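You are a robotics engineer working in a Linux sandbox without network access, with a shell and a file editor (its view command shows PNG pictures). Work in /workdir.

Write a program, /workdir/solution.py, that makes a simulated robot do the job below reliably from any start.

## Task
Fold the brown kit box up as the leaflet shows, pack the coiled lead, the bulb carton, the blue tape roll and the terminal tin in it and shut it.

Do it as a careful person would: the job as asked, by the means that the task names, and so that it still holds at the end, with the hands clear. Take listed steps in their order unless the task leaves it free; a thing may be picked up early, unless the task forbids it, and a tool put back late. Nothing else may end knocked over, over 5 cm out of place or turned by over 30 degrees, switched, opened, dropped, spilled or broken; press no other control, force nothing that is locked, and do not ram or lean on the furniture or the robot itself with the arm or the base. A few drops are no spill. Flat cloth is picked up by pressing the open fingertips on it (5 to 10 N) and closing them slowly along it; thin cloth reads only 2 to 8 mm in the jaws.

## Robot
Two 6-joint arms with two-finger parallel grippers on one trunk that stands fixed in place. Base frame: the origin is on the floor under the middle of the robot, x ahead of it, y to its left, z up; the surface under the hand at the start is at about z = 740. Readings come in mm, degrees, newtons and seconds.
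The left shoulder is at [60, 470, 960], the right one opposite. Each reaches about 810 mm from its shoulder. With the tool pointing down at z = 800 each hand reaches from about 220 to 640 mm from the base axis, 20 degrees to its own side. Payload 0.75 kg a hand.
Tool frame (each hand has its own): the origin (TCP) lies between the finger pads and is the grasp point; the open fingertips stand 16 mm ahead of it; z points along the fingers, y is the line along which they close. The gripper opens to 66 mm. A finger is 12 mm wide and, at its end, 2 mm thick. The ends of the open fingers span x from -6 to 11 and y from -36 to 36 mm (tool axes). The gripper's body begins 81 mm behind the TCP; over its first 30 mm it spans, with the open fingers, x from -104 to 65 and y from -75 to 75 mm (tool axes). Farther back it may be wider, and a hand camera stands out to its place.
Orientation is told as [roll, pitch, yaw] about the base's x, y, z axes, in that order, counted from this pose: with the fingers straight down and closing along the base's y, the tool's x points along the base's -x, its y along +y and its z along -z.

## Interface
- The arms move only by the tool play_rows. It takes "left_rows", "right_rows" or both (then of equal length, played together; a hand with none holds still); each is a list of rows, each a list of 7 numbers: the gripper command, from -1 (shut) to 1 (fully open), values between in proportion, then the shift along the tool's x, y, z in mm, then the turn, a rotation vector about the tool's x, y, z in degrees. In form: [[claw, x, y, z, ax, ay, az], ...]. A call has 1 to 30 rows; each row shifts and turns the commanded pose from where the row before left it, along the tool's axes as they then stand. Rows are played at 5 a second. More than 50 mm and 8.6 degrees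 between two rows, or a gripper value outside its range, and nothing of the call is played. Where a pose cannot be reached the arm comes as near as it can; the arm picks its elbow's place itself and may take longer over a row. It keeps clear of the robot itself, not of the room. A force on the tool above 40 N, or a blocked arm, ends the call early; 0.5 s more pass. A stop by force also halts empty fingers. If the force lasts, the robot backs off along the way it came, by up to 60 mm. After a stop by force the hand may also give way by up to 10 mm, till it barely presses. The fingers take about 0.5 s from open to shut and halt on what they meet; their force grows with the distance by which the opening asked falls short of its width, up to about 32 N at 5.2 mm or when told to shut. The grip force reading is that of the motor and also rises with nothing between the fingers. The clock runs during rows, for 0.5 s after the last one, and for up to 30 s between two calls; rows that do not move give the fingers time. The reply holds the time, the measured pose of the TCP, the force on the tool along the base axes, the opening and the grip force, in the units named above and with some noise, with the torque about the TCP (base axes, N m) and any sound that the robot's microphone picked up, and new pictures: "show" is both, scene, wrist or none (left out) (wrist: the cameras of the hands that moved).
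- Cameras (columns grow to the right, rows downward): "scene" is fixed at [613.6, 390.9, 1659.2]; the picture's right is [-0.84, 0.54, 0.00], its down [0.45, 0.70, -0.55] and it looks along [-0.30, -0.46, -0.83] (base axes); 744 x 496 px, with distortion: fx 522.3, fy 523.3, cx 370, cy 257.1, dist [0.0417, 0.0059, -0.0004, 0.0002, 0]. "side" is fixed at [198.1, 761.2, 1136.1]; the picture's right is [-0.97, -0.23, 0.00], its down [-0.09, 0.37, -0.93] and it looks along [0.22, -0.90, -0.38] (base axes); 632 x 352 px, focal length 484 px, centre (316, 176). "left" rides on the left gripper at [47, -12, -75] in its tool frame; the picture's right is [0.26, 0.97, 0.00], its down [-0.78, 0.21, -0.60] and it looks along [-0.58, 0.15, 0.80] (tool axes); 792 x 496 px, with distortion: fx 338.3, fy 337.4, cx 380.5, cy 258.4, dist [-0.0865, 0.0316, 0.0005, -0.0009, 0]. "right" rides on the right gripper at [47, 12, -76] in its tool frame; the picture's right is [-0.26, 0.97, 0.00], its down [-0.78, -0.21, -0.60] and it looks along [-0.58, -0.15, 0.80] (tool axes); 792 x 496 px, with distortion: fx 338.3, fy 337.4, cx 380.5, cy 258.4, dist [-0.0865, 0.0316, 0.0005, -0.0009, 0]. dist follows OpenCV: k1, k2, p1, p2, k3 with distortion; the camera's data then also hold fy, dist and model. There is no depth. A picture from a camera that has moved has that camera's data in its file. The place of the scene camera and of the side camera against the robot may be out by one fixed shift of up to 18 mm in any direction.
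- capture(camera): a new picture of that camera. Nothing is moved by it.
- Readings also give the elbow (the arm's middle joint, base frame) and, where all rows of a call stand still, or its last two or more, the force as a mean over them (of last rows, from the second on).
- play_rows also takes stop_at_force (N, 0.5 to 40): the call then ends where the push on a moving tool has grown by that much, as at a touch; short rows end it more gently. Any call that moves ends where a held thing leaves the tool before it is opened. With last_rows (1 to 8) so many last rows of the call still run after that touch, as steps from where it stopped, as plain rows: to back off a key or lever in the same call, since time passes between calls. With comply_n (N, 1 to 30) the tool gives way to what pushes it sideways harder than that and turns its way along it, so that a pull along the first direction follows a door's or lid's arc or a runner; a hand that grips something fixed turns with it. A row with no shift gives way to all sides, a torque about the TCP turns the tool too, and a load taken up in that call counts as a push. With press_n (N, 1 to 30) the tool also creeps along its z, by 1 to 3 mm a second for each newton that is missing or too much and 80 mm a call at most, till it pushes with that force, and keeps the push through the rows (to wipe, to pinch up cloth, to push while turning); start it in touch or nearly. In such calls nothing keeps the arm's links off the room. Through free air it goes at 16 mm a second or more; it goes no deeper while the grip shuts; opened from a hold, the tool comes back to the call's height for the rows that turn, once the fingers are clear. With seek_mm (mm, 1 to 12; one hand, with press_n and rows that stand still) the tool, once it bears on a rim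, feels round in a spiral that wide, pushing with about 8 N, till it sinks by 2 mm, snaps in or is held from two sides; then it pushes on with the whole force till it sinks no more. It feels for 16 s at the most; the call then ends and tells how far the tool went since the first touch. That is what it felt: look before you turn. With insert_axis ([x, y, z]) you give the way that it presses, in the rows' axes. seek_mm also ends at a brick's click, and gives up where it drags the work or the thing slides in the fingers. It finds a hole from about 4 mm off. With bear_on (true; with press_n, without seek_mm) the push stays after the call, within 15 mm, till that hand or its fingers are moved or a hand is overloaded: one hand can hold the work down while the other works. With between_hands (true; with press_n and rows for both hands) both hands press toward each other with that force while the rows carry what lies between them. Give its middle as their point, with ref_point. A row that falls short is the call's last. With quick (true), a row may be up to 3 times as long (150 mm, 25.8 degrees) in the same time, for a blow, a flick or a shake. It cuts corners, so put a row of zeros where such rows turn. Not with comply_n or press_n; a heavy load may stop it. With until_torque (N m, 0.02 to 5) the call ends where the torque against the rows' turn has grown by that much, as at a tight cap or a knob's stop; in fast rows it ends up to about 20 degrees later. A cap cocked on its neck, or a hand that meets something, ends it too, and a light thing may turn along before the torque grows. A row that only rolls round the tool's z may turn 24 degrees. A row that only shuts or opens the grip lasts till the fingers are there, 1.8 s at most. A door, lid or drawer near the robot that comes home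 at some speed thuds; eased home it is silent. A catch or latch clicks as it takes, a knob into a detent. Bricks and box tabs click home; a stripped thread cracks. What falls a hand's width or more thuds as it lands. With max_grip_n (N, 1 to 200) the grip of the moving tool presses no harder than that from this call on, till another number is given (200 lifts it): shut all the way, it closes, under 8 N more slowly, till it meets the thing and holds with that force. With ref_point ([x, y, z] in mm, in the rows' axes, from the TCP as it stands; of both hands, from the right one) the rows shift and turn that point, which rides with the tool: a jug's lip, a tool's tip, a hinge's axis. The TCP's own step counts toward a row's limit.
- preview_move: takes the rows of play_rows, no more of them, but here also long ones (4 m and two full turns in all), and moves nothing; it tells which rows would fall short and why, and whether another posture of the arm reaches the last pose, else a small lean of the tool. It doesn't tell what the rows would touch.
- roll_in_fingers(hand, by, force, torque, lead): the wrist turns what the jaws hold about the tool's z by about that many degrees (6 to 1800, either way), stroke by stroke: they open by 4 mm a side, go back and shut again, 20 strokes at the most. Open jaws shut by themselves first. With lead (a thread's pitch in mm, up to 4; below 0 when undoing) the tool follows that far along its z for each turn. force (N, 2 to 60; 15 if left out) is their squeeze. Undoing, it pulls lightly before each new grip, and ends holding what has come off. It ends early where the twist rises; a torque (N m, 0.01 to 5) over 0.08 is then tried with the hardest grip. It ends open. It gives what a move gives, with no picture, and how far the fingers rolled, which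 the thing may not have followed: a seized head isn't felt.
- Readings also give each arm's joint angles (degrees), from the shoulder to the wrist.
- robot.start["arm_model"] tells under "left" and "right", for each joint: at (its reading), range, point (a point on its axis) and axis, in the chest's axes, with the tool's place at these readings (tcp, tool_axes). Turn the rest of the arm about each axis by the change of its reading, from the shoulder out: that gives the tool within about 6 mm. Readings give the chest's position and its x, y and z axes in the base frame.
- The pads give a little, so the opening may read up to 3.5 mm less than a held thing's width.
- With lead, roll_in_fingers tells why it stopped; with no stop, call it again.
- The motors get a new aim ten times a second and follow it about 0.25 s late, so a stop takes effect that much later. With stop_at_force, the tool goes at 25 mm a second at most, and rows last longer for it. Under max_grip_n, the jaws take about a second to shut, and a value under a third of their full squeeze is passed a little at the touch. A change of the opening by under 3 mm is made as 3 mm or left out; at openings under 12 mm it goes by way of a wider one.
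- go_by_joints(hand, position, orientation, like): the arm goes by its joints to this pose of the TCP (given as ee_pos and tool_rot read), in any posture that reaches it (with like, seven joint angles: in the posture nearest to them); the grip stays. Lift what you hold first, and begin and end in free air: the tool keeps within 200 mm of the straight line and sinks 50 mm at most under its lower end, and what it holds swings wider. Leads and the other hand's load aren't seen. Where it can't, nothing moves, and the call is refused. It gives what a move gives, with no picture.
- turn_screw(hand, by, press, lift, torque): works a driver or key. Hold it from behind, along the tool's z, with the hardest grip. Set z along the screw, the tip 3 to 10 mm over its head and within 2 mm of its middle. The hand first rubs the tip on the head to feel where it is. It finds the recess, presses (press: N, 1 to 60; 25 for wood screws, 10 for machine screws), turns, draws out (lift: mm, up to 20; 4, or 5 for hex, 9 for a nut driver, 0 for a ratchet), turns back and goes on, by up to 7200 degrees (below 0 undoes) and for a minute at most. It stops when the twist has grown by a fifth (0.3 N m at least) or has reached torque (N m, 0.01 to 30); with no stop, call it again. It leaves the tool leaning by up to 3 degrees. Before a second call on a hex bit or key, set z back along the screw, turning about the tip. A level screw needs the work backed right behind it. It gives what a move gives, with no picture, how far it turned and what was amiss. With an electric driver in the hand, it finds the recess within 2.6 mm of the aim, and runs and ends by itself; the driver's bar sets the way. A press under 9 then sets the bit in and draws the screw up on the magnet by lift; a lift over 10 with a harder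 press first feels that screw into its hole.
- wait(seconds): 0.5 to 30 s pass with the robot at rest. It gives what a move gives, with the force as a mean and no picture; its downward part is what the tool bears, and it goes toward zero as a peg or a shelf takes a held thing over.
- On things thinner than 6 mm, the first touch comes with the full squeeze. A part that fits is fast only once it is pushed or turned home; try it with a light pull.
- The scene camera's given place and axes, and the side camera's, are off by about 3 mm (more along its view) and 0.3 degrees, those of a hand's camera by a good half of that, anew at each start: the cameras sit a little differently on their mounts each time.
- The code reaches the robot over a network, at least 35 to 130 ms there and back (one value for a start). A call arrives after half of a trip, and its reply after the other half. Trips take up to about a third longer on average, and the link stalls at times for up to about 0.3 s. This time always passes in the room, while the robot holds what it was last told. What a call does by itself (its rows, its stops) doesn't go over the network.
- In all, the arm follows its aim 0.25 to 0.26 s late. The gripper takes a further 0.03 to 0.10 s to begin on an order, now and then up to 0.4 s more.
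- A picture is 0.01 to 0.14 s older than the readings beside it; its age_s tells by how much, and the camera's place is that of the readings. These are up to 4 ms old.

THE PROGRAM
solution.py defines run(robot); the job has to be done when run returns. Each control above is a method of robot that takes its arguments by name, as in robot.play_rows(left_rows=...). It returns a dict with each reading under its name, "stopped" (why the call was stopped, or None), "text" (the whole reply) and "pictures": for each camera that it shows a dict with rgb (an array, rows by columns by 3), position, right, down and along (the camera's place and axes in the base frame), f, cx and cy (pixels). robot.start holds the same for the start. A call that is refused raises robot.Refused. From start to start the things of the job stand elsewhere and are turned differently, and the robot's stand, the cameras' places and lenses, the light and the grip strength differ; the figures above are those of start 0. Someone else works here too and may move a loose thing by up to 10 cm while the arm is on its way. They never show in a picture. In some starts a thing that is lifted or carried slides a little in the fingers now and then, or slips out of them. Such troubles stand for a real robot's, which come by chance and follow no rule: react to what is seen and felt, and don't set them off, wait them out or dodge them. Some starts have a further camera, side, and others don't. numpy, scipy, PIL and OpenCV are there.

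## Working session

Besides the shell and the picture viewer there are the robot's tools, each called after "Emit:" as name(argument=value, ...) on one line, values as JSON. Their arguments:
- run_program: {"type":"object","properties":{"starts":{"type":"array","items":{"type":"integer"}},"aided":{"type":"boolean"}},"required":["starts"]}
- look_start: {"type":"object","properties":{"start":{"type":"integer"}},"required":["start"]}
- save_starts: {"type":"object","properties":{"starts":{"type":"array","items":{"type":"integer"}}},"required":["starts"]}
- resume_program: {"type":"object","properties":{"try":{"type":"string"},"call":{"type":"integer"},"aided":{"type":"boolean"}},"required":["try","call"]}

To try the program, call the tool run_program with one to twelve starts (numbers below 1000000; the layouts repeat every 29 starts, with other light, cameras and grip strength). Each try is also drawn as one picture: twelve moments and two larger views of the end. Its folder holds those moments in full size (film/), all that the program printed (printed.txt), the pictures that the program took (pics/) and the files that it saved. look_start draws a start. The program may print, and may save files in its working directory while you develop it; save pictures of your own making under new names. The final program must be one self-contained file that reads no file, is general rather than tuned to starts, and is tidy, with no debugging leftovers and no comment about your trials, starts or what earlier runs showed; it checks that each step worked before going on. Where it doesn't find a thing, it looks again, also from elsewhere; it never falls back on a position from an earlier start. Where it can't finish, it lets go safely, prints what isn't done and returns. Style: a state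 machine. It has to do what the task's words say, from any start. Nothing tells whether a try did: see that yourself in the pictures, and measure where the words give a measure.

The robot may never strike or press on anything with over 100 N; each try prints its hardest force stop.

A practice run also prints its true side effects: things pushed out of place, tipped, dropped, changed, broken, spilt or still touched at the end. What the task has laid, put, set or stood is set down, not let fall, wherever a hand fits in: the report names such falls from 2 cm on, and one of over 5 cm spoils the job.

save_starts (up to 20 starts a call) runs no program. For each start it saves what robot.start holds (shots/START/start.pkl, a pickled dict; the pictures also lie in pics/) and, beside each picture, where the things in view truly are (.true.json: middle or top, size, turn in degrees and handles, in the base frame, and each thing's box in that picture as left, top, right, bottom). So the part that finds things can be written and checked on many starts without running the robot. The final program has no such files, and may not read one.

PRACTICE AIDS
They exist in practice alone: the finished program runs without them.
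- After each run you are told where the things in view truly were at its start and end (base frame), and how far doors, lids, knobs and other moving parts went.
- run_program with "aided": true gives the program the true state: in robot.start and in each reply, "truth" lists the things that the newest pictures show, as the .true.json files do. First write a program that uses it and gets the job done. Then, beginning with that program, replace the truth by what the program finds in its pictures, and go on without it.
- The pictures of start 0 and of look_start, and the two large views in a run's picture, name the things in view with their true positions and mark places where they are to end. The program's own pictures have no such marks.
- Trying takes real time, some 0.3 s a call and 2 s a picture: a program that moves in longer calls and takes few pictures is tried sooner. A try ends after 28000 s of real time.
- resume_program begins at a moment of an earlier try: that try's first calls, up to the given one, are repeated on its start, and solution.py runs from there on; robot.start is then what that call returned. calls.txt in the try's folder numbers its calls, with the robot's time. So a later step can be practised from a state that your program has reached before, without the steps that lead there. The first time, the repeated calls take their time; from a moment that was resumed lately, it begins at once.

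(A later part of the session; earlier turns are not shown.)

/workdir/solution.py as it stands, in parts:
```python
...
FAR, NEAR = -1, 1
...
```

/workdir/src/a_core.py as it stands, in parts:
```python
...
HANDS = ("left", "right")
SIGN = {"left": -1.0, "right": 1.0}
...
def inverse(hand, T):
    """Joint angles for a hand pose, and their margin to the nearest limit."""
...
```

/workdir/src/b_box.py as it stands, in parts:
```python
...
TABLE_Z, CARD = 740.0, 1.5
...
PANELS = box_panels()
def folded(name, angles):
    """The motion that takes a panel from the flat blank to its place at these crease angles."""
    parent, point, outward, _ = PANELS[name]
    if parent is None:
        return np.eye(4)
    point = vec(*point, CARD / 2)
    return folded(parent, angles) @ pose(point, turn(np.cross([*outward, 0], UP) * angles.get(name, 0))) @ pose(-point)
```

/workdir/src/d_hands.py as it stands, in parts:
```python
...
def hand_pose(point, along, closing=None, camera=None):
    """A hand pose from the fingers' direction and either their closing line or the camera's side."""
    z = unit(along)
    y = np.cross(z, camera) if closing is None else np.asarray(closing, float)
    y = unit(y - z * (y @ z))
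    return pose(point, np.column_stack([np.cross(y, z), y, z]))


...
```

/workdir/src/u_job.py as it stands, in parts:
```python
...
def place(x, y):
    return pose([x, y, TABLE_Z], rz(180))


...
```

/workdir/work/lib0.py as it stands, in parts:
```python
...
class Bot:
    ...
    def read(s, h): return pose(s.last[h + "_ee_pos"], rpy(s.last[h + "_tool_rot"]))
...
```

```bash
cd /workdir; cat src/b_box.py src/d_hands.py; cat work/dry.py; cat work/sum.sh; cat work/build.py; cat work/ed.py
```

```text
# ---------------------------------------------------------------- the box
# Its frame lies under the middle of the base, y toward the lid. Every panel is described as it lies in the flat blank.

TABLE_Z, CARD = 740.0, 1.5


def mirrored(half):
    return half + [(-x, y) for x, y in half[::-1]]


def box_panels():
    """For each panel its parent, a point on its crease, its outward direction and its outline."""
    panels = {
        "base": (None, None, None, mirrored([(86.25, -85.7), (86.25, 85.5)])),
        "front": ("base", (0, -85.7), (0, -1), mirrored([(87, -85.7), (87, -138.3)])),
        "top": ("front", (0, -138.3), (0, -1), mirrored([(84, -138.3), (83.3, -144)])),
        "inner": ("top", (0, -144), (0, -1), mirrored([(83.3, -144), (80.5, -193.3), (64, -193.3), (62, -195.8),
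                                                      (32, -195.8), (30, -193.3)])),
        "back": ("base", (0, 85.5), (0, 1), mirrored([(86, 85.5), (86, 138.1)])),
        "lid": ("back", (0, 138.1), (0, 1), mirrored([(82.3, 138.1), (82.3, 300.8)])),
        "flap": ("lid", (0, 300.8), (0, 1), mirrored([(77.2, 300.8), (65.5, 344.5)]))}
    wing = [(82.3, 144), (92, 146.5), (101, 153), (114.9, 171), (126.4, 193.3), (126.4, 277.3), (82.3, 294.6)]
    ear = [(88.5, 82.6), (136.3, 82.6), (136.3, 122), (126.5, 141.6), (88.5, 141.6)]
    for s in (1, -1):
        panels["side", s] = ("base", (s * 86.25, 0), (s, 0),
                             [(s * 86.25, -82.6), (s * 137.8, -82.6), (s * 137.8, 82.6), (s * 86.25, 82.6)])
        panels["wing", s] = ("lid", (s * 82.3, 0), (s, 0), [(s * x, y) for x, y in wing])
        for t in (1, -1):
            panels["ear", s, t] = (("side", s), (0, t * 82.6), (0, t), [(s * x, t * y) for x, y in ear])
    return panels


PANELS = box_panels()


def folded(name, angles):
    """The motion that takes a panel from the flat blank to its place at these crease angles."""
    parent, point, outward, _ = PANELS[name]
    if parent is None:
        return np.eye(4)
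    point = vec(*point, CARD / 2)
    return folded(parent, angles) @ pose(point, turn(np.cross([*outward, 0], UP) * angles.get(name, 0))) @ pose(-point)


# ---------------------------------------------------------------- hand poses

def hand_pose(point, along, closing=None, camera=None):
    """A hand pose from the fingers' direction and either their closing line or the camera's side."""
    z = unit(along)
    y = np.cross(z, camera) if closing is None else np.asarray(closing, float)
    y = unit(y - z * (y @ z))
    return pose(point, np.column_stack([np.cross(y, z), y, z]))


def toward(heading, dip):
    return vec(cosd(heading) * cosd(dip), sind(heading) * cosd(dip), -sind(dip))


def aimed(point, heading, dip, roll=0.0):
    """A hand pose; with no roll the fingers close level and the camera is underneath."""
    return hand_pose(point, toward(heading, dip), camera=toward(heading, dip + 90)) @ pose([0, 0, 0], rz(roll))


def outer_finger(name, T):
    """Which finger (its sign along the hand's y) is outside or under a panel; T is in the box's frame."""
    return math.copysign(1, T[:3, 1] @ vec(*PANELS[name][2], -1))


def by_outer_finger(name, point, R):
    """The pose of the open hand whose outer finger ends at this point."""
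    return pose(point, R) @ pose([0, -outer_finger(name, R) * OPEN / 2, 0])


def panel_point(name, along, out, up):
    """A point given from a panel's crease: along it, outward and upward."""
    _, crease, outward, _ = PANELS[name]
    return vec(*crease, 0) + along * np.abs([outward[1], outward[0], 0]) + out * vec(*outward, 0) + up * UP


def depth_of(name):
    _, crease, outward, outline = PANELS[name]
    return ((np.array(outline) - crease) @ outward).max()


def finger_face(side):
    """Points along the edges of a finger, from its end."""
    return np.array([(x + dx * s, side * (y + dy * s), -s) for s in range(80)
                     for x, dx in ((-6, -0.37), (4, 0.26)) for y, dy in ((0, 0), (1.5, 0.43))])


def behind(name, angle, radius, along, R):
    """The hand pose at which the outer finger bears on a panel's outer face or on its edge."""
    outward = vec(*PANELS[name][2], 0)
    u, n = outward * cosd(angle) + UP * sind(angle), UP * cosd(angle) - outward * sind(angle)
    finger = finger_face(outer_finger(name, R)) @ R.T
    clear = (finger @ n)[radius + finger @ u <= depth_of(name)].max() + CARD / 2
    return by_outer_finger(name, panel_point(name, along, 0, CARD / 2) + radius * u - clear * n, R)


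def swing(hand, A, B):
    """A straight way from A to B on which the hand turns as its joints would take it."""
    a, b = inverse(hand, A)[0], inverse(hand, B)[0]
    steps = np.linspace(0, 1, 2 + int(abs(b - a).max() / 12))[1:]
    return [pose(blend(A, B, s)[:3, 3], forward(hand, a + s * (b - a))[:3, :3]) for s in steps]


def raised(T, height):
    """T, but at least this high above the table."""
    return shifted(T, 0, 0, max(0.0, TABLE_Z + height - T[2, 3]))


def pressed_angle(name, T):
    """The angle to which the open hand at T (in the box's frame) has pressed a panel with its outer finger."""
    points = apply(T, finger_face(outer_finger(name, T)) + [0, outer_finger(name, T) * OPEN / 2, 0]) - panel_point(name, 0, 0, CARD / 2)
    out, up = points @ vec(*PANELS[name][2], 0), points[:, 2]
    radius = np.hypot(out, up)
    angles = np.degrees(np.arctan2(up, out) + CARD / 2 / radius)
    return angles[radius <= max(depth_of(name), radius.min())].max()


def reachable(hand, *poses):
    return all(margin > 1.5 and q[4] > 14 for q, margin in (inverse(hand, T) for T in poses))


def within_reach(hand, T):
    """T, drawn toward the shoulder till the arm gets there and the hand stays clear of the table's far end."""
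    back = unit((shoulder(hand) - T[:3, 3]) * [1, 1, 0])
    while (inverse(hand, T)[1] < 5 or apply(T, [-125, 0, -130])[0] > 650) and norm((T[:3, 3] - shoulder(hand))[:2]) > 250:
        T = shifted(T, *(5 * back))
    return T


def heading_from(hand, point):
    return atand(*(point - shoulder(hand))[1::-1])


def pointing(hand, point):
    """The hand pose that puts the fingertips on a point, leaning as far as the reach needs."""
    return aimed(point, heading_from(hand, point), np.interp(norm((point - shoulder(hand))[:2]), [300, 550, 700], [90, 80, 48]))


def survey_poses(hand, target):
    """Five quite different hand poses from which the camera sees a point."""
    s = SIGN[hand]
    for out, side, roll, distance in ((10, 25, 70, 270), (35, 15, -20, 230), (5, 0, -50, 300), (-5, -25, -110, 250),
                                      (25, -25, 20, 240)):
        R = rz(heading_from(hand, target)) @ ry(-out) @ rx(s * side) @ rz(s * roll) @ np.diag([-1.0, 1.0, -1.0])
        yield within_reach(hand, pose(target - R @ (unit([-0.35, 0, 0.93]) * distance + CAMERA_PLACE[hand]), R))


HAND_CORNERS = np.array([(-108, 0, -108), (61, 0, -87), (0, 75, -88), (0, -75, -88)])


def in_the_way(T, gap, points):
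    """Whether any of these points lies in or between the fingers of a hand at T."""
    x, y, z = apply(inv(T), points).T
    return ((z < 2) & (abs(y) < gap / 2 + 4 - 0.43 * z) & (x > 0.37 * z - 9) & (x < 7 - 0.26 * z)).any()


def item_grasps(hand, item, kind):
    """Poses at which the hand can take a thing, the best first, each with the thing's width and a cost."""
    if kind.length == kind.width:
        sides = [(heading_from(hand, item[:3, 3]) + a, kind.width, abs(wrap(a)) / 60) for a in range(0, 360, 15)]
    else:  # the pads turn a block square as they close
        sides = [(yaw_of(item) + a, kind.length, 30) for a in (90, 270)]
        sides += [(yaw_of(item) + a + twist, kind.width, 2 * abs(twist)) for a in (0, 180) for twist in (0, 20, -20, 35, -35)]
    options = sorted((extra + abs(tilt) + 2 * abs(lean), heading, width, tilt, lean) for heading, width, extra in sides
                     for tilt in range(-50, 51, 5) for lean in (0, 8, -8, 16, -16) if width < 50 or not lean)
    for cost, heading, width, tilt, lean in options:
        R = aimed([0, 0, 0], heading, 90 - tilt)[:3, :3] @ rx(lean)
        T = pose(item[:3, 3] + UP * (7 + 28 * abs(sind(lean))) + R[:, 2] * [4, 4, 0], R)
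        if reachable(hand, T, shifted(T, 0, 0, 70)) and apply(T, HAND_CORNERS)[:, 2].min() > TABLE_Z + 24:
            yield T, width, cost
"""dry.py STARTS...: runs the job's plan against an ideal robot with true positions; reports reach failures and clearances"""
import sys,os,pickle,glob,json
os.makedirs('/tmp/dry',exist_ok=True); os.chdir('/tmp/dry')
src=''.join(open(f).read() for f in sorted(glob.glob('/workdir/src/[a-y]_*.py')))+'\nSTATE=""\nCALL0=0\n'+open('/workdir/work/dev.py').read()+open('/workdir/work/geom.py').read()
src+='''
DRY=True
class Fake:
    class Refused(Exception): pass
    def __init__(s,start): s.start=start; s.r=dict(start,text="heard: click"); s.r.pop("truth"); s.T={h:read_pose(start,h)@inv(TIP) for h in HANDS}; s.gap={h:66 for h in HANDS}; s.t=0
    def reply(s):
        for h in HANDS:
            s.r[h+'_ee_pos']=s.T[h][:3,3].tolist(); s.r[h+'_tool_rot']=Rotation.from_matrix(s.T[h][:3,:3]@np.diag([-1.,1,-1])).as_euler('xyz',degrees=True).tolist(); s.r[h+'_gripper_width']=s.gap[h]
        s.r['stopped']=None; s.r["time_s"]=s.t; s.r["text"]="heard: click" if "latch" in callers() else ""; return dict(s.r)
    def play_rows(s,**kw):
        n=max(len(kw.get(h+'_rows',[])) for h in HANDS); s.t+=0.2*n+0.7; worst={}
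        for i in range(n):
            for h in HANDS:
                if h+'_rows' in kw:
                    r=kw[h+'_rows'][i]; assert norm(r[1:4])<50 and norm(r[4:])<8.6,r
                    s.T[h]=s.T[h]@pose(r[1:4],turn(r[4:])); s.gap[h]=(r[0]+1)*33
            for h in HANDS:
                if h+'_rows' in kw and FOOT is not None and JOB.edge is not None and not {"carry_item"}&set(callers()):
                    P=apply(s.T[h]@TIP,np.vstack([p for p,_ in hand_model(h,s.gap[h]).values()])); P=P[P[:,2]<TABLE_Z+36]
                    FOOT.append((callers()[0],P[::5]))
            for h,o in (HANDS,HANDS[::-1]):
                if h+'_rows' in kw and (i%3==1 or i==n-1) and CLEAR:
                    near=norm((s.T[h]-s.T[o])[:3,3])<330
                    for w,k,d in clear(h,s.T[h]@TIP,s.gap[h],other=(o,s.T[o]@TIP,s.gap[o]) if near else None,edge=EDGE,limit=4):
                        if not (w=='table' and k[0]=='f'): worst[h[0]+'.'+k+'~'+w]=min(d,worst.get(h[0]+'.'+k+'~'+w,99))
        if worst: log('   DRY','.'.join(callers()),{k:float(v) for k,v in worst.items()})
        return s.reply()
    def wait(s,seconds): s.t+=seconds; return s.reply()
Rig.picture=lambda rig,h: None
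Arm.friction_and_sag=lambda s,q:(np.full(6,1e-3),np.zeros(6))
Arm.STIFFNESS=np.full(6,1e3)
def check(c,complaint):
    if not c and "reached" in complaint: raise Trouble(complaint)
def find_blank(job):
    job.box=true_pose("brown kit box")
    list(job.views_from([(h, aimed([380, -290 * SIGN[h], TABLE_Z + 350], 80 * SIGN[h], 90)) for h in HANDS])); job.views=[]
    if job.box[0,0]>0: job.rig.mirror(); return "find the flat box"
def calibrate_arms(job):
    for hand in HANDS:
        job.park(OTHER[hand]); list(job.views_from((hand, T) for T in survey_poses(hand, apply(job.box, [0, 40, 0]))))
find_table_edge=lambda v: pose([EDGE,0,740])
def best_sighting(views,kind,near=None):
    return near if near is not None else true_pose([n for n in ITEMS if ITEMS[n] is kind][0])
def bare_spots(v):
    P=grid(np.arange(200,700,10),np.arange(-560,521,10),740).reshape(-1,3)*[1,-1 if mirrored_now() else 1,1]
    return P[distance_to(P,np.array([true_pose(n)[:3,3] for n in ITEMS]))>85]
STEPS["find the flat box"],STEPS["calibrate the arms"]=find_blank,calibrate_arms
'''
for i in sys.argv[1:]:
    G=dict(FOOT=[] if os.environ.get('FOOT') else None,EDGE=float(os.environ.get('EDGE',245)),CLEAR=int(os.environ.get('CLEAR',1))); exec(compile(src,'solution.py','exec'),G)
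    G['STOP']=os.environ.get('STOP')
    st=pickle.load(open(f'/workdir/shots/{i}/start.pkl','rb')); st['truth']=[t for f in glob.glob(f'/workdir/shots/{i}/pics/*.true.json') for t in json.load(open(f))['things']]
    G['run'](G['Fake'](st)); print('start',i)
    for l in open('dev.txt'):
        if 'DRY' in l or 'TROUBLE' in l or 'END' in l or 'item' in l and os.environ.get('ITEM'): print(l.rstrip()[:200])
    if G['FOOT']: pickle.dump(G['FOOT'],open('/tmp/dry/foot.pkl','wb'))
#!/bin/bash
# sum.sh N : compact summary of the last N runs
for d in $(ls -d /workdir/runs/* | tail -${1:-1}); do echo "== $d"; python3 - $d/dev.txt <<'P'
import sys,re
step=''
for l in open(sys.argv[1]):
    l=l.rstrip()
    if l.startswith('['): step=l.split(']')[0]+']'; continue
    if l.startswith('   look'):
        m=re.search(r'moved \[(.*?)\]',l); e=re.search(r'err \[(.*?)\]',l); t=re.findall(r"'(\d+)/([\d.]+)'",l)
        mv=[abs(float(x)) for x in m.group(1).split()]; er=[abs(float(x)) for x in e.group(1).split()] if e else [0,0,0]
        if len(t)==1 and max(er[:2])<9 and er[2]<1.6 and (max(mv[:2])<14 or step[1:3]=='04') and int(t[0][0])>70 and float(t[0][1])<0.045: continue
    if l.startswith('   item'):
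        v=[[float(x) for x in g.split()] for g in re.findall(r'\[(.*?)\]',l)]
        if len(v)==4 and max(abs(a-b) for a,b in zip(v[0]+v[2],v[1]+v[3]))<10: continue
    if 'stops so far' in l: continue
    print(step,l.strip()[:210])
P
grep -v "^$" $d/printed.txt | tail -1 | cut -c1-150; done
"""build.py final | build.py 'PYTHON SETTINGS' [runs/NNN/ck_name.pkl]"""
import sys,glob,base64,pickle
src=''.join(open(f).read() for f in sorted(glob.glob('/workdir/src/[a-y]_*.py')))
if sys.argv[1]!='final':
    st='';call=0
    if len(sys.argv)>2:
        raw=open(sys.argv[2],'rb').read(); st=base64.b64encode(raw).decode(); d=pickle.loads(raw); call=d['call']
        print('resume',sys.argv[2].split('/')[-2],'call',call,d['state'])
    src+=f'\nSTATE={st!r}\nCALL0={call}\n'+open('/workdir/work/dev.py').read()+'\n'+sys.argv[1]+'\n'
compile(src,'solution.py','exec')
open('/workdir/solution.py','w').write(src)
import os
os.chdir('/workdir')
A,Bx,C,D,U,DEV=('src/a_core.py','src/b_box.py','src/c_vision.py','src/d_hands.py','src/u_job.py','work/dev.py')
def sub(f,a,b):
    s=open(f).read(); assert s.count(a)==1,(f,a,s.count(a)); open(f,'w').write(s.replace(a,b))
def between(f,a,b,new):
    s=open(f).read(); assert s.count(a)==1,(f,a,s.count(a)); i=s.index(a); j=s.index(b,i); open(f,'w').write(s[:i]+new+s[j:])
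```

```bash
cd /workdir; cat src/c_vision.py
```

```text
# ---------------------------------------------------------------- pictures

CAMERA_PLACE = {"left": vec(43.2, -12.3, -90.8), "right": vec(43.2, 12.3, -90.8)}


def grid(xs, ys, z):
    x, y = np.meshgrid(xs, ys, indexing="ij")
    return np.stack([x, y, np.full(x.shape, float(z))], -1)


def contrast(colour, a, b):
    return (colour[..., a] - colour[..., b]) / (colour[..., a] + colour[..., b] + 0.02)


def hue(c):
    """0 for yellow, 1 for red; highlights and shadows leave it as it is."""
    return (c[..., 0] - c[..., 1]) / np.maximum(c[..., 0] - c[..., 2], 0.01)


def is_card(c):
    return (contrast(c, 0, 2) > 0.17) & (abs(hue(c) - 0.5) < 0.15) & (c[..., 0] > 0.15)


def is_table(c):
    return (c.min(-1) > 0.55) & (np.ptp(c, axis=-1) < 0.13 * c.max(-1))


class View:
    """One picture of a hand's camera. Its colours are scaled so that the table top is (1, 1, 1)."""

    def __init__(self, shot, arm):
        self.hand = arm.hand
        self.focal, self.centre = vec(shot["f"], shot.get("fy", shot["f"])), vec(shot["cx"], shot["cy"])
        self.dist = np.array(shot.get("dist", [0.0] * 5), float)
        u, _, v = np.linalg.svd(np.column_stack([shot["right"], shot["down"], shot["along"]]))
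        self.on_hand = pose(CAMERA_PLACE[arm.hand], arm.reading[:3, :3].T @ u @ v)
        self.q = inverse(arm.hand, pose(shot["position"], u @ v) @ inv(self.on_hand))[0]
        self.pose = self.camera(arm.base, arm.offset, arm.mount)
        self.image = cv2.GaussianBlur(np.asarray(shot["rgb"], np.float32), (0, 0), 0.8)
        seen = self.colours(self.project(grid(range(260, 640, 10), range(-600, 600, 10), TABLE_Z))).reshape(-1, 3)
        grey = seen[(np.ptp(seen, axis=1) < 0.2 * seen.max(1)) & (seen[:, 1] > 0.6 * arm.white[1])]
        white = np.median(grey[grey[:, 1] >= 0.65 * np.percentile(grey[:, 1], 95)], 0) if len(grey) > 100 else arm.white
        arm.white = arm.white if arm.white.any() else white
        self.image /= np.maximum(white, 1)

    def camera(self, base, offset, mount):
        return base @ forward(self.hand, self.q + offset) @ self.on_hand @ mount

    def project(self, points, camera=None):
        camera = self.pose if camera is None else camera
        X = (np.asarray(points, float) - camera[:3, 3]) @ camera[:3, :3]
        depth = np.maximum(X[..., 2], 1e-3)
        x, y = np.clip(X[..., 0] / depth, -3, 3), np.clip(X[..., 1] / depth, -3, 3)
        k1, k2, p1, p2 = self.dist[:4]
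        r = np.minimum(x * x + y * y, 2.5)
        k = 1 + k1 * r + k2 * r * r
        return np.stack([x * k + 2 * p1 * x * y + p2 * (r + 2 * x * x),
                         y * k + p1 * (r + 2 * y * y) + 2 * p2 * x * y], -1) * self.focal + self.centre

    def on_plane(self, uv, z):
        K = np.array([[self.focal[0], 0, self.centre[0]], [0, self.focal[1], self.centre[1]], [0, 0, 1]])
        ray = self.pose[:3, :3] @ [*cv2.undistortPoints(np.array([[uv]], float), K, self.dist)[0, 0], 1]
        return self.pose[:3, 3] + ray * (z - self.pose[2, 3]) / min(ray[2], -1e-3)

    def colours(self, uv):
        return np.stack([sample(self.image[..., k], uv) for k in range(3)], -1)

    def card_map(self):
        """1 on card, -1 beside it, 0 where a hand or a thing may hide it."""
        bare = (self.image.min(-1) > 0.5) & (abs(contrast(self.image, 0, 2) - 0.03) < 0.11)
        return is_card(self.image) - cv2.morphologyEx(bare.astype(np.float32), cv2.MORPH_OPEN, np.ones((13, 13)))


def sample(image, uv):
    return map_coordinates(image, [uv[..., 1], uv[..., 0]], order=1)


def normals(along):
    return along[:, ::-1] * [1, -1] / (norm(along, axis=1)[:, None] + 1e-9)


def nudge(x):
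    return pose(x[:3], turn(x[3:6]))


# ---------------------------------------------------------------- seeing the box

def panel_samples():
    """Points round and on the panels, as (panel's number, x, y, z); those round them also with their direction."""
    rim, along, faces = [], [], []
    for k, (_, _, _, outline) in enumerate(PANELS.values()):
        corners = np.array(outline, float)
        for a, b in zip(corners, np.roll(corners, -1, 0)):
            for p in np.linspace(a, b, 2 + int(norm(b - a) / 6))[:-1]:
                rim.append([k, *p, 0])
                along.append([0, *unit(b - a), 0] if min(norm(p - a), norm(p - b)) > 2 else [0] * 4)
        faces += [[k, *p] for p in grid(np.arange(-133, 140, 19), np.arange(-188, 345, 19), 0).reshape(-1, 3)
                  if cv2.pointPolygonTest(corners.astype(np.float32), tuple(p[:2]), False) > 0]
    return np.array(rim), np.array(along), np.array(faces)


RIM, RIM_ALONG, FACES = panel_samples()


def placed(samples, angles):
    """Where such points are in the box's frame at these crease angles."""
    T = np.array([folded(name, angles) for name in PANELS])[samples[:, 0].astype(int)]
    return np.einsum("nij,nj->ni", T[:, :3, :3], samples[:, 1:]) + T[:, :3, 3]


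def silhouette(view, camera, angles):
    """The picture that the box covers, for a camera pose in the box's frame."""
    mask = np.zeros(view.image.shape[:2], np.uint8)
    for z in (0, CARD):
        uv = np.round(view.project(placed(RIM + [0, 0, 0, z], angles), camera) * 8).astype(np.int32)
        for k in range(len(PANELS)):
            cv2.fillPoly(mask, [uv[RIM[:, 0] == k]], 1, shift=3)
    return mask.astype(np.float32)


def find_rim(view, camera, angles, reach):
    """Points of the box's expected outline, where each is really seen, and the outward direction there."""
    mask, rim, along = silhouette(view, camera, angles), RIM[RIM_ALONG.any(1)], RIM_ALONG[RIM_ALONG.any(1)]
    uv, top, ahead = (view.project(placed(rim + d, angles), camera) for d in (0, [0, 0, 0, CARD], along))
    across = normals(ahead - uv)
    across *= np.where(sample(mask, uv + 4 * across) > sample(mask, uv - 4 * across), -1, 1)[:, None]
    outer = ((top - uv) * across).sum(1) > 0
    rim[outer, 3], uv[outer] = CARD, top[outer]
    keep = (sample(mask, uv + 2 * across) + sample(mask, uv + 6 * across) < 0.3) & (sample(mask, uv - 4 * across) > 0.9)
    rim, uv, across = rim[keep], uv[keep], across[keep]
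    steps = np.arange(-reach - 3, reach + 3.01, 0.5)
    colour = view.colours(uv[:, None] + across[:, None] * steps[:, None])
    brown, tint = colour[..., 0] - colour[..., 2], contrast(colour, 0, 2)
    fall = (brown[:, :-4] - brown[:, 4:])[:, 4:-4]
    fall[~is_card(colour[:, :-12]) | (colour[:, 12:].max(-1) < 0.4) | (tint[:, :-12] - tint[:, 12:] < 0.1)] = 0
    k, i = np.clip(fall.argmax(1), 1, fall.shape[1] - 2), np.arange(len(uv))
    a, b, c = fall[i, k - 1], fall[i, k], fall[i, k + 1]
    found = (b > 0.04) & (b >= a) & (b >= c) & (a > 0) & (c > 0)
    offset = steps[k + 6] + 0.25 * (a - c) / (a - 2 * b + c - 1e-9)
    return rim[found], (uv + across * offset[:, None])[found], across[found]


def rim_misses(view, camera, angles, rim, uv, across):
    return ((view.project(placed(rim, angles), camera) - uv) * across).sum(1)


def search_box(views, box, angles, shift, twist):
    """The pose within this shift and twist at which the most of the box falls on card."""
    points, best = placed(FACES, angles), (-np.inf, box)
    shifts = grid(*[np.arange(-shift, shift + 1, 13)] * 2, 0).reshape(-1, 1, 3)
    maps = [cv2.blur(v.card_map(), (9, 9)) for v in views]
    for yaw in np.arange(-twist, twist + 1, 6):
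        turned = box @ pose([0, 0, 0], rz(yaw))
        score = sum(sample(m, v.project(apply(turned, points) + shifts)).sum(1) for v, m in zip(views, maps))
        if score.max() > best[0]:
            best = score.max(), shifted(turned, *shifts[score.argmax(), 0])
    return best[1]


# How the back wall, the lid and its flap may stand on the way from open to shut.
LID_STATES = ([{"back": back, "lid": lid, "flap": 45} for back in range(0, 89, 8) for lid in range(0, back + 1, 8) if 2 * lid >= back - 16]
              + [{"back": 88, "lid": lid, "flap": 90} for lid in (72, 80, 86, 92)])


def search_angles(views, box, angles, name):
    """The crease angles at which the box's silhouette covers the card best, trying all that this panel may have."""
    maps = [v.card_map() for v in views]

    def score(option):
        covered = sum((silhouette(v, inv(box) @ v.pose, {**angles, **option}) * m).sum() for v, m in zip(views, maps))
        return covered - abs(option[name] - angles.get(name, 0))
    return {**angles, **max(LID_STATES if name == "lid" else [{name: a} for a in range(0, 116, 5)], key=score)}


def track_box(views, box, angles, reaches=(24, 12, 6, 4)):
    """Fits the box's pose and its bent creases to its outline; also tells how many points of that agree."""
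    bent = [name for name in angles if angles[name]]

    def unpack(x):
        return box @ pose([x[0], x[1], 0], rz(x[2])), {**angles, **{name: angles[name] + d for name, d in zip(bent, x[3:])}}

    def misses(x):
        T, A = unpack(x)
        return np.concatenate([rim_misses(v, inv(T) @ v.pose, A, *rim) for v, rim in zip(views, rims)]) / 3

    x = np.zeros(3 + len(bent))
    for reach in reaches:
        T, A = unpack(x)
        rims = [find_rim(v, inv(T) @ v.pose, A, reach) for v in views]
        x, r = robust_fit(misses, x, [20, 20, 5] + [4] * len(bent), max(0.4, reach / 15), 4)
    return *unpack(x), int((abs(r) < 0.7).sum())


def disagreement(views, box, angles):
    """The share of the box's silhouette on which the pictures show something else."""
    covered = np.concatenate([v.card_map()[silhouette(v, inv(box) @ v.pose, angles) > 0] for v in views])
    return ((covered < 0).sum() + 1) / ((covered != 0).sum() + 1)


# ---------------------------------------------------------------- calibrating the arms on the flat blank

# The silhouette of an open finger: for each edge its ends and its outward direction.
FINGER_EDGES = np.array([((-4.6, 32.5, -2), (-18.3, 36.2, -40), (-1, 0, 0)),
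                         ((-3.7, 32.5, -0.8), (3.7, 32.5, -0.8), (0, -1, 1)),
                         ((5.7, 35.4, -3), (12.6, 47.7, -35), (1, 0, 0))])


def mount_from_fingers(view):
    """The shift of a hand's camera on its mount, from where it sees its open fingers."""
    edges = np.concatenate([FINGER_EDGES, FINGER_EDGES * [1, -1, 1]])
    points, along, outward = np.array([(a + s * (b - a), unit(b - a), out)
                                       for a, b, out in edges for s in np.linspace(0, 1, 8)]).transpose(1, 0, 2)
    x = np.zeros(3)
    for reach in (25, 12, 5):
        uv, ahead, beside = (view.project(points + d, view.on_hand @ pose(x)) for d in (0, along, outward))
        across = normals(ahead - uv)
        across *= np.sign((across * (beside - uv)).sum(1))[:, None]
        steps = np.arange(-reach, reach + 0.01, 0.5)
        light = view.colours(uv[:, None] + across[:, None] * steps[:, None]).max(-1)
        rise = (light[:, 4:] - light[:, :-4]) * (light[:, :-4] < 0.45)
        seen, found = uv + across * steps[rise.argmax(1) + 2][:, None], rise.max(1) > 0.1
        x, _ = robust_fit(lambda x: ((view.project(points, view.on_hand @ pose(x)) - seen) * across).sum(1)[found],
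                             x, [3] * 3, reach / 5)
    return x


def lock_on(view, box):
    """The points of the flat blank's outline that a picture shows, wherever its camera really is."""
    camera, x = inv(box) @ view.pose, np.zeros(6)
    for reach in (40, 24, 14, 8, 4):
        rim = find_rim(view, camera @ nudge(x), {}, reach)
        x, r = robust_fit(lambda x: rim_misses(view, camera @ nudge(x), {}, *rim), x, [20] * 3 + [4] * 3, max(0.6, reach / 6))
    return [part[abs(r) < 1.5] for part in rim]


def calibrate(views, box):
    """Fits the errors of each arm's stand, joints and camera, and the blank's pose; also counts the pictures that agree."""
    rims = [lock_on(v, search_box([v], box, {}, 78, 6)) for v in views]
    shifts = {h: np.median([mount_from_fingers(v) for v in views if v.hand == h], 0) for h in HANDS}

    def unpack(x):
        errors = {h: (pose(shoulder(h)) @ nudge(part) @ pose(-shoulder(h)), part[6:12], pose(shifts[h]) @ nudge(part[12:]))
                  for h, part in zip(HANDS, x[3:].reshape(2, 18))}
        return errors, box @ pose([x[0], x[1], 0], rz(x[2]))

    def cameras(x):
        errors, blank = unpack(x)
        return [inv(blank) @ v.camera(*errors[v.hand]) for v in views]

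    def misses(x):
        return [rim_misses(v, camera, {}, *rim) / 3 for v, camera, rim in zip(views, cameras(x), rims)]

    x, spread = np.zeros(39), [40, 40, 5] + ([3, 3, 3, 0.3, 0.3, 0.01] + [1.5] * 6 + [0.4] * 3 + [0.2] * 3) * 2
    for reach in (12, 5, 4):
        x, _ = robust_fit(lambda x: np.concatenate(misses(x)), x, spread, 0.5)
        rims = [find_rim(v, camera, {}, reach) for v, camera in zip(views, cameras(x))]
    agree = [v.hand for v, r in zip(views, misses(x)) if (abs(r) < 0.4).sum() > max(30, 0.7 * len(r))]
    return *unpack(x), min(agree.count(h) for h in HANDS)


# ---------------------------------------------------------------- seeing the table and the things on it

def find_table_edge(views):
    """A frame on the table's near edge, its y along that edge, or None."""
    xs, ys, seen = np.arange(190, 320, 0.5), np.arange(-450, 451, 10), []
    for view in views:
        colour = view.colours(view.project(grid(xs, ys, TABLE_Z)))
        beyond = np.lib.stride_tricks.sliding_window_view(is_table(colour), 40, 0).all(-1)[6:]
        rise = (colour[4:, :, 2] - colour[:-4, :, 2])[:len(beyond)] * beyond
        seen += [(xs[k + 2], y) for k, y, step in zip(rise.argmax(0), ys, rise.max(0)) if step > 0.1]
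    if len(seen) < 30:
        return None
    x, y = np.array(seen).T
    lines = grid(xs, np.arange(-0.1, 0.1, 0.002), 0).reshape(-1, 3)
    at, slope, _ = lines[(abs(lines[:, :1] + lines[:, 1:2] * y - x) < 1.5).sum(1).argmax()]
    near = abs(at + slope * y - x) < 2.5
    if near.sum() < 30 or np.ptp(y[near]) < 250:
        return None
    slope, at = np.polyfit(y[near], x[near], 1)
    return pose([at, 0, TABLE_Z], rz(-atand(slope, 1)))


Kind = namedtuple("Kind", "length width band slot shows")  # band: the heights between which it shows its colour
ITEMS = {
    "coiled lead": Kind(54, 54, (5, 17), (-31, -29), lambda c: (c.max(-1) < 0.42) & (contrast(c, 0, 2) < 0.15)),
    "bulb carton": Kind(60, 30, (0, 28), (38, -29), lambda c: (hue(c) < 0.33) & (c[..., 0] - c[..., 2] > 0.33)),
    "blue tape roll": Kind(54, 54, (0, 19), (-31, 36), lambda c: contrast(c, 2, 0) > 0.2),
    "terminal tin": Kind(48, 48, (15, 21), (33, 36), lambda c: (hue(c) > 0.75) & (c[..., 0] - c[..., 1] > 0.25))}
COMPASS = np.array([(cosd(a), sind(a)) for a in range(0, 360, 10)])


def item_corners(kind):
    ring = COMPASS if kind.length == kind.width else np.array([(1, 1), (1, -1), (-1, 1), (-1, -1)])
    return np.array([(x * kind.length / 2, y * kind.width / 2, z) for x, y in ring for z in kind.band])


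def find_item(view, kind):
    """The poses at which this picture shows such a thing, each with how badly its outline fits, in mm."""
    mask = cv2.morphologyEx(kind.shows(view.image).astype(np.uint8), cv2.MORPH_CLOSE, np.ones((7, 7)))
    mask = cv2.morphologyEx(mask, cv2.MORPH_OPEN, np.ones((3, 3)))
    corners, found = item_corners(kind), []
    for contour in cv2.findContours(mask, cv2.RETR_EXTERNAL, cv2.CHAIN_APPROX_NONE)[0]:
        hull = cv2.convexHull(contour)[:, 0]
        if len(contour) < 40 or hull.min() < 2 or (hull.max(0) > np.array(mask.shape[::-1]) - 3).any():
            continue
        extent = (hull @ COMPASS.T).max(0) + 0.5
        middle = view.on_plane((hull.min(0) + hull.max(0)) / 2, TABLE_Z + np.mean(kind.band))
        scale = norm(middle - view.pose[:3, 3]) / view.focal[0]
        if not 0.6 < (extent[:18] + extent[18:]).max() * scale / kind.length < 2.2 or middle[0] > 780:
            continue

        def at(x):
            return pose([middle[0] + x[0], middle[1] + x[1], TABLE_Z], rz(x[2]))

        def misses(x):
            return ((view.project(apply(at(x), corners)) @ COMPASS.T).max(0) - extent) * scale

        yaw = min(range(-90, 90, 15), key=lambda a: norm(misses([0, 0, a])))
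        x, r = robust_fit(misses, [0, 0, yaw], [30, 30, 300], 2.0)
        found.append((float(np.sqrt(np.mean(r ** 2))), at(x)))
    return found


def best_sighting(views, kind, near=None):
    """The pose of a thing from the picture in which it fits best, or None."""
    seen = [(misfit + norm(T[:3, 3] - v.pose[:3, 3]) / 200, T) for v in views for misfit, T in find_item(v, kind)
            if misfit < 3.5 and (near is None or norm((T - near)[:2, 3]) < 140)]
    return min(seen, key=lambda s: s[0])[1] if seen else None


def bare_spots(views):
    """Places on the table with nothing on it for a hand's width round them."""
    points = grid(np.arange(200, 700, 5), np.arange(-640, 641, 5), TABLE_Z)
    bare = np.any([is_table(v.colours(v.project(points))) for v in views], 0).astype(np.uint8)
    bare = np.pad(cv2.morphologyEx(bare, cv2.MORPH_CLOSE, np.ones((2, 2))), 1)
    room = 5 * cv2.distanceTransform(bare, cv2.DIST_L2, 5)[1:-1, 1:-1]
    return points[::2, ::2][room[::2, ::2] > 55]
```

```bash
cd /workdir; cat work/dev.py; cat > /tmp/ear.py <<'E'
import glob
exec(''.join(open(f).read() for f in sorted(glob.glob('/workdir/src/[a-y]_*.py'))))
for hand in HANDS:
  t=int(SIGN[hand])
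  for s in (FAR,NEAR):
    name=("ear",s,t)
    grasp = hand_pose([name[1] * 114, t * 122, CARD / 2], [-name[1], 0.1 * t, 0], camera=[0, t, 0])
    for a in (-24,0,60,100,130,140,145,149,155):
        T=place(385,0)@folded(name,{PANELS[name][0]:88,name:a})@grasp
        q,m=inverse(hand,T); print(hand,s,a,np.round(q),round(m,1))
E
python3 /tmp/ear.py
```

```text
# ================================================================ DEV
import pickle, os, base64, time, sys, traceback
np.set_printoptions(precision=1, suppress=True, linewidth=200)
_LOG, _TRACE = open("dev.txt", "w"), open("trace.txt", "w")
def trace(*a): print(*a, file=_TRACE, flush=True)
def log(*a): print(*a, file=_LOG, flush=True); trace(*a)
KEYS = {"left side": ("side", -1), "right side": ("side", 1), "left front ear": ("ear", -1, -1), "right front ear": ("ear", 1, -1), "left back ear": ("ear", -1, 1), "right back ear": ("ear", 1, 1),
        "front wall": "front", "wall top": "top", "inner wall": "inner", "back wall": "back", "lid": "lid", "lid flap": "flap", "left lid wing": ("wing", -1), "right lid wing": ("wing", 1)}
def abbr(k): return k if isinstance(k, str) else k[0][0].upper() + "fn"[k[1] > 0] + ("" if len(k) < 3 else "FB"[k[2] > 0])
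DRY, JOB, SPY, TAG, SNAP = False, None, None, "", set()
def mirrored_now(): return JOB is not None and isinstance(JOB.rig.robot, Mirror)
def callers(skip=("f", "follow", "_send", "_carry", "_rec", "send", "move", "<lambda>", "<genexpr>", "<listcomp>", "play_rows", "work", "run", "wrapped", "_picture", "capture", "callers", "_look")):
    out, f = [], sys._getframe()
    while f and f.f_code.co_name != "work":
        if f.f_code.co_name not in skip: out.append(f.f_code.co_name)
        f = f.f_back
    return out[::-1]
class Spy:
    def __init__(s, robot):
        s.robot, s.start, s.n, s.th, s.t = robot, robot.start, CALL0, {}, 0
        s.Refused = robot.Refused
        s.see(robot.start)
    def see(s, r):
        s.t = r.get("time_s", s.t)
        for t in r.get("truth", []): s.th[t["name"]] = dict(t, n=s.n)
    def __getattr__(s, k):
        def f(**kw):
            r = getattr(s.robot, k)(**kw); s.n += 1; s.see(r)
            for line in r.get("text", "").split("\n"):
                if line and not line.startswith(("time_s", "left_", "right_", "chest", "capture", "picture", "truth", "stopped", "taken", "right joints", "left joints")): log("   TEXT", s.n, line[:150])
            if r.get("stopped"): log("   STOPPED", s.n, r["stopped"])
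            return r
        return f
def true_pose(name):
    t = SPY.th.get(name)
    if t is None: return None
    m = mirrored_now()
    return pose([t["centre"][0], t["centre"][1] * (-1 if m else 1), TABLE_Z], rz(180 - t["yaw"] if m else t["yaw"]))
def true_angles(fresh=0):
    out = {}
    for n, k in KEYS.items():
        t = SPY.th.get("brown kit box " + n)
        if t and t["n"] >= fresh: out[(k[0], -k[1], *k[2:]) if mirrored_now() and not isinstance(k, str) else k] = t["now"]
    return out
def xyy(T): return vec(T[0, 3], T[1, 3], yaw_of(T))
def say_angles(fresh):
    new = true_angles(fresh)
    return " ".join(f"{abbr(k)}={a:.0f}" + "?" * (k not in new) for k, a in true_angles().items() if abs(a) > 2.5)
def _picture(rig, c, _p=Rig.picture):
    v = _p(rig, c); os.makedirs("v", exist_ok=True)
    f = f"v/{SPY.n:04d}_{'-'.join(callers()[:2])}_{c}".replace(" ", "_")
    if not DRY:
        cv2.imwrite(f + ".jpg", (np.clip(v.image * 160, 0, 255)).astype(np.uint8)[:, :, ::-1], [1, 97, cv2.IMWRITE_JPEG_SAMPLING_FACTOR, cv2.IMWRITE_JPEG_SAMPLING_FACTOR_444])
        pickle.dump(dict({k: x for k, x in v.__dict__.items() if k != "image"}, box=JOB.box, angles=dict(JOB.angles), true_box=true_pose("brown kit box"), true_angles=true_angles(),
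                         items={n: true_pose(n) for n in ITEMS}), open(f + ".pkl", "wb"))
    return v
Rig.picture = _picture
def _send(rig, rows, _s=Rig.send, **o):
    try: _s(rig, rows, **o)
    finally:
        Bx = inv(JOB.box) if JOB.box is not None else np.eye(4); c = callers()
        trace(f"  {SPY.n} {'.'.join(c)}", *[f"| {'FB'[h == B]} {(Bx @ rig.arm[h].at)[:3, 3]} m{Bx[:3, :3] @ rig.arm[h].miss} w{rig.arm[h].width:.1f}" for h in rows])
    if SNAP & set(c) and "settle" not in c and "look" not in c and not DRY:
        os.makedirs("v", exist_ok=True); n = SPY.n
        for h in [h for h in rows if h in SNAP] or rows:
            cv2.imwrite(f"v/{n:04d}_snap-{c[-1]}_{h}.jpg", rig.robot.capture(camera=h)["pictures"][h]["rgb"][:, :, ::-1])
        T = true_pose("brown kit box"); trace("      true", xyy(inv(JOB.box) @ T) if T is not None else "", "tilt", SPY.th.get("brown kit box", {}).get("tilt"), say_angles(n + 1))
Rig.send = _send
def _look(self, *unsure, _l=Bench.look, **kw):
    n = SPY.n
    if DRY:
        list(self.views_from([(h, self.lookout(h)) for h in ((B,) if self.handle is not None else kw.get("hands", HANDS))])); return
    before = self.box
    try: _l(self, *unsure, **kw)
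    finally:
        T = true_pose("brown kit box")
        log(f"   look {SPY.n}: moved {xyy(inv(before) @ self.box)}", f"err {xyy(inv(T) @ self.box)}" if T is not None else "", *[f"{abbr(k)}~{self.angles.get(k, 0):.0f}" for k in unsure], LAST, "|", say_angles(n + 1))
        LAST.clear()
Bench.look = _look
LAST = []
def track_box(*a, _t=track_box):
    r = _t(*a); _t.n = r[2]; return r
def disagreement(*a, _d=disagreement, _t=track_box.__kwdefaults__["_t"]):
    r = _d(*a); LAST.append(f"{_t.n}/{r:.3f}"); return r
def calibrate(*a, _c=calibrate):
    r = _c(*a); T = true_pose("brown kit box"); log("   cal", r[2], xyy(inv(T) @ r[1]) if T is not None else "", *[r[0][h][1] for h in HANDS]); return r
def _carry(self, name, *a, _c=Bench.carry_item):
    before = xyy(self.items[name]); T = true_pose(name)
    _c(self, name, *a); T2 = true_pose(name)
    log("   item", name, before[:2], "true", xyy(T)[:2] if T is not None else "", "->", xyy(self.items[name])[:2], "true", xyy(T2)[:2] if T2 is not None else "")
Bench.carry_item = _carry
def wrap_step(state, step):
    def wrapped(job):
        if state == STOP: raise SystemExit
        name = f"{list(STEPS).index(state):02d}" + (f"_{job.attempt}" if job.attempt else "")
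        pickle.dump(dict(call=SPY.n, state=state, mirror=mirrored_now(), clicks=job.rig.clicks, truth=SPY.th, arms={h: dict(a.__dict__) for h, a in job.arm.items()},
                         data={k: v for k, v in job.__dict__.items() if k not in ("rig", "arm", "views", "faults")}), open(f"ck_{name}.pkl", "wb"))
        log(f"[{name} @{SPY.n} {SPY.t:.0f}s] {state}")
        try: return step(job)
        except Trouble as e:
            log("   TROUBLE", SPY.n, e, [f.name for f in traceback.extract_tb(e.__traceback__)][1:-1])
            if HALT or DRY: raise SystemExit
            raise
    return wrapped
STOP, HALT = None, False
def _rec(self, _r=Bench.recover):
    try: _r(self)
    except Trouble as e: log("   TROUBLE in recover", SPY.n, e); raise
Bench.recover = _rec
def _survey(self, _s=Job.survey_table):
    _s(self); log("   edge", xyy(self.edge), *[f"{n.split()[-1]} {(xyy(T) - xyy(true_pose(n)))[:2]}" for n, T in self.items.items() if true_pose(n) is not None], len(self.spots))
STEPS["survey the table"] = _survey
def begin(robot):
    global JOB, SPY
    SPY = Spy(robot); JOB = job = Job(SPY)
    if not STATE: return job, list(STEPS)[0]
    st = pickle.loads(base64.b64decode(STATE))
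    if st["mirror"]: job.rig.mirror()
    for h, a in job.arm.items(): a.__dict__.update(st["arms"][h])
    job.__dict__.update(st["data"]); job.rig.clicks = st["clicks"]; SPY.th = {**st["truth"], **SPY.th}
    return job, st["state"]
def run(robot):
    job, state = begin(robot)
    for k in STEPS: STEPS[k] = wrap_step(k, STEPS[k])
    try: work(job, state); log("END", SPY.n, f"{SPY.t:.0f}s", say_angles(SPY.n - 3), *[f"{n.split()[-1]} {xyy(inv(true_pose('brown kit box')) @ true_pose(n))[:2]}" for n in ITEMS if true_pose(n) is not None])
    except SystemExit: pass
left -1 -24 [ 41.  56.  52.  -4.  75. -71.] 13.9
left -1 0 [ 42.  55.  55.  -3.  75. -48.] 15.3
left -1 60 [43. 54. 57.  3. 76. 12.] 16.4
left -1 100 [44. 55. 55.  6. 75. 52.] 15.1
left -1 130 [44. 57. 51.  7. 74. 82.] 13.2
left -1 140 [44. 57. 50.  7. 74. 92.] 12.5
left -1 145 [44. 58. 49.  7. 74. 97.] 12.2
left -1 149 [ 44.  58.  48.   7.  74. 101.] 11.9
left -1 155 [ 44.  59.  47.   7.  74. 107.] 11.5
left 1 -24 [59. 33. 99. -3. 53. -5.] 37.5
left 1 0 [ 58.  33.  98.  -6.  53. -28.] 37.3
left 1 60 [ 57.  34.  95. -10.  50. -86.] 35.5
left 1 100 [  58.   36.   92.   -8.   47. -127.] 34.2
left 1 130 [  59.   36.   91.   -5.   46. -158.] 16.8
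left 1 140 [  59.   36.   91.   -4.   46. -169.] 6.3
left 1 145 [  59.   36.   91.   -3.   46. -174.] 1.0
left 1 149 [  59.   36.   91.   -2.   46. -178.] -3.2
left 1 155 [ 59.  36.  91.  -2.  46. 175.] -0.4
right -1 -24 [ 41.  56.  52.  -4.  75. -71.] 13.9
right -1 0 [ 42.  55.  55.  -3.  75. -48.] 15.3
right -1 60 [43. 54. 57.  3. 76. 12.] 16.4
right -1 100 [44. 55. 55.  6. 75. 52.] 15.1
right -1 130 [44. 57. 51.  7. 74. 82.] 13.2
right -1 140 [44. 57. 50.  7. 74. 92.] 12.5
right -1 145 [44. 58. 49.  7. 74. 97.] 12.2
right -1 149 [ 44.  58.  48.   7.  74. 101.] 11.9
right -1 155 [ 44.  59.  47.   7.  74. 107.] 11.5
right 1 -24 [59. 33. 99. -3. 53. -5.] 37.5
right 1 0 [ 58.  33.  98.  -6.  53. -28.] 37.3
right 1 60 [ 57.  34.  95. -10.  50. -86.] 35.5
right 1 100 [  58.   36.   92.   -8.   47. -127.] 34.2
right 1 130 [  59.   36.   91.   -5.   46. -158.] 16.8
right 1 140 [  59.   36.   91.   -4.   46. -169.] 6.3
right 1 145 [  59.   36.   91.   -3.   46. -174.] 1.0
right 1 149 [  59.   36.   91.   -2.   46. -178.] -3.2
right 1 155 [ 59.  36.  91.  -2.  46. 175.] -0.4
```

```bash
cd /workdir; cat > /tmp/ear.py <<'E'
import glob
exec(''.join(open(f).read() for f in sorted(glob.glob('/workdir/src/[a-y]_*.py'))))
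hand=B;t=1
for lean in (0.1,0.2,0.3,0,-0.1):
  for s in (NEAR,FAR):
    name=("ear",s,t)
    grasp = hand_pose([name[1] * 114, t * 122, CARD / 2], [-name[1], lean * t, 0], camera=[0, t, 0])
    for a in (-24,149):
        T=place(385,0)@folded(name,{PANELS[name][0]:88,name:a})@grasp
        q,m=inverse(hand,T); print(lean,s,a,np.round(q),round(m,1))
E
python3 /tmp/ear.py; grep -h -A3 "^\[1[01] " runs/052*/dev.txt | grep -E "look" | cut -c1-200 | head -30
```

```text
0.1 1 -24 [59. 33. 99. -3. 53. -5.] 37.5
0.1 1 149 [  59.   36.   91.   -2.   46. -178.] -3.2
0.1 -1 -24 [ 41.  56.  52.  -4.  75. -71.] 13.9
0.1 -1 149 [ 44.  58.  48.   7.  74. 101.] 11.9
0.2 1 -24 [59. 36. 93. -3. 61. -5.] 34.1
0.2 1 149 [  59.   34.   97.   -3.   37. -178.] -2.8
0.2 -1 -24 [ 43.  58.  49.  -9.  78. -68.] 11.8
0.2 -1 149 [42. 57. 51. 13. 72. 97.] 12.8
0.3 1 -24 [60. 39. 87. -4. 69. -4.] 30.6
0.3 1 149 [  59.   32.  102.   -4.   28. -177.] -2.0
0.3 -1 -24 [ 45.  61.  45. -14.  82. -66.] 9.3
0.3 -1 149 [40. 57. 53. 19. 70. 93.] 13.3
0 1 -24 [ 59.  29. 105.  -2.  45.  -6.] 40.6
0 1 149 [  59.   40.   84.   -2.   55. -179.] -3.6
0 -1 -24 [ 39.  54.  56.   1.  72. -75.] 15.6
0 -1 149 [ 46.  60.  45.   1.  77. 105.] 10.4
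-0.1 1 -24 [ 58.  27. 110.  -2.  37.  -7.] 33.6
-0.1 1 149 [  59.   43.   77.   -2.   64. -179.] -3.8
-0.1 -1 -24 [ 37.  53.  58.   7.  69. -79.] 16.8
-0.1 -1 149 [ 48.  62.  41.  -4.  81. 108.] 8.3
   look 339: moved [-4.6  1.9 -0.4] err [2.7 1.6 0.3] ['341/0.009'] | Sf=89 Sn=88 EfF=80 EnF=81 EfB=81 EnB=80 top=16
   look 376: moved [-2.1 -0.5 -0.4] err [ 3.6  2.1 -0.1] ['325/0.009'] | Sf=90 Sn=89 EfF=90 EnF=90 EfB=81 EnB=80 front=90 top=84 inner=96
   look 378: moved [-0.1  3.1 -1.8] err [3.6 1.7 0.3] ['345/0.008'] | Sf=88 Sn=88 EfF=79 EnF=80 EfB=79 EnB=81 top=16
   look 412: moved [0.9 1.3 0.4] err [ 4.5  1.8 -0.3] ['334/0.008'] | Sf=90 Sn=90 EfF=90 EnF=90 EfB=79 EnB=81 front=90 top=83 inner=96
   look 297: moved [-3.8  0.3  0.3] err [-2.3 -2.5 -0.2] ['353/0.008'] | Sf=87 Sn=89 EfF=80 EnF=81 EfB=80 EnB=80 top=17
   look 339: moved [-1.9 -1.6  0.4] err [-2.1 -2.2  0.2] ['338/0.009'] | Sf=90 Sn=90 EfF=90 EnF=90 EfB=80 EnB=80 front=90 top=95 inner=84
   look 280: moved [-1.4  2.5 -0.9] err [ 0.8 -1.1  0.7] ['324/0.008'] | Sf=88 Sn=88 EfF=81 EnF=80 EfB=79 EnB=81 top=17
   look 327: moved [-2.7 -0.7 -0.9] err [ 1.1 -0.6  0.8] ['310/0.009'] | Sf=90 Sn=90 EfF=90 EnF=90 EfB=79 EnB=81 front=90 top=85 inner=94
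   look 276: moved [-0.9  3.6 -1.5] err [-2.  -2.1  0.3] ['327/0.008'] | Sf=87 Sn=88 EfF=80 EnF=80 EfB=79 EnB=82 top=17
   look 317: moved [-2.6 -0.7 -0.6] err [-1.6 -0.8  0.7] ['319/0.009'] | Sf=90 Sn=90 EfF=90 EnF=90 EfB=79 EnB=82 front=90 top=83 inner=96
   look 279: moved [-4.3  2.2 -0.7] err [-4.6  2.7 -0.4] ['355/0.009'] | Sf=88 Sn=88 EfF=80 EnF=80 EfB=80 EnB=81 top=16
   look 313: moved [-1.8 -1.2 -0.1] err [-4.4  2.4 -0.4] ['336/0.009'] | Sf=90 Sn=90 EfF=90 EnF=90 EfB=80 EnB=81 front=90 top=84 inner=95
   look 280: moved [-4.4 -0.1  0.4] err [-5.4  1.2 -0.3] ['369/0.008'] | Sf=88 Sn=90 EfF=80 EnF=81 EfB=81 EnB=79 top=16
   look 318: moved [-3.  -1.8 -0.2] err [-5.4  1.3 -0.5] ['345/0.010'] | Sf=90 Sn=90 EfF=90 EnF=90 EfB=81 EnB=79 front=90 top=84 inner=96
   look 318: moved [-3.5  0.4  0.3] err [-1.4  0.2 -0.3] ['363/0.007'] | Sn=88 Sf=88 EnF=82 EfF=79 EnB=80 EfB=81 top=18
   look 351: moved [-1.5  0.8  0.3] err [-2.  -0.1 -0. ] front~42 top~35 inner~0 ['282/0.007'] | Sn=88 Sf=90 EnF=86 EfF=88 EnB=80 EfB=80 front=51 top=58 inner=23
   look 313: moved [-1.2  0.6 -0.3] err [-2.2  1.2  0.2] ['333/0.007'] | Sn=88 Sf=88 EnF=80 EfF=80 EnB=80 EfB=81 top=18
   look 349: moved [-1.8 -0.7 -0.2] err [-2.   1.6 -0.1] ['278/0.007'] | Sn=89 Sf=89 EnF=90 EfF=90 EnB=80 EfB=81 front=90 top=84 inner=96
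```

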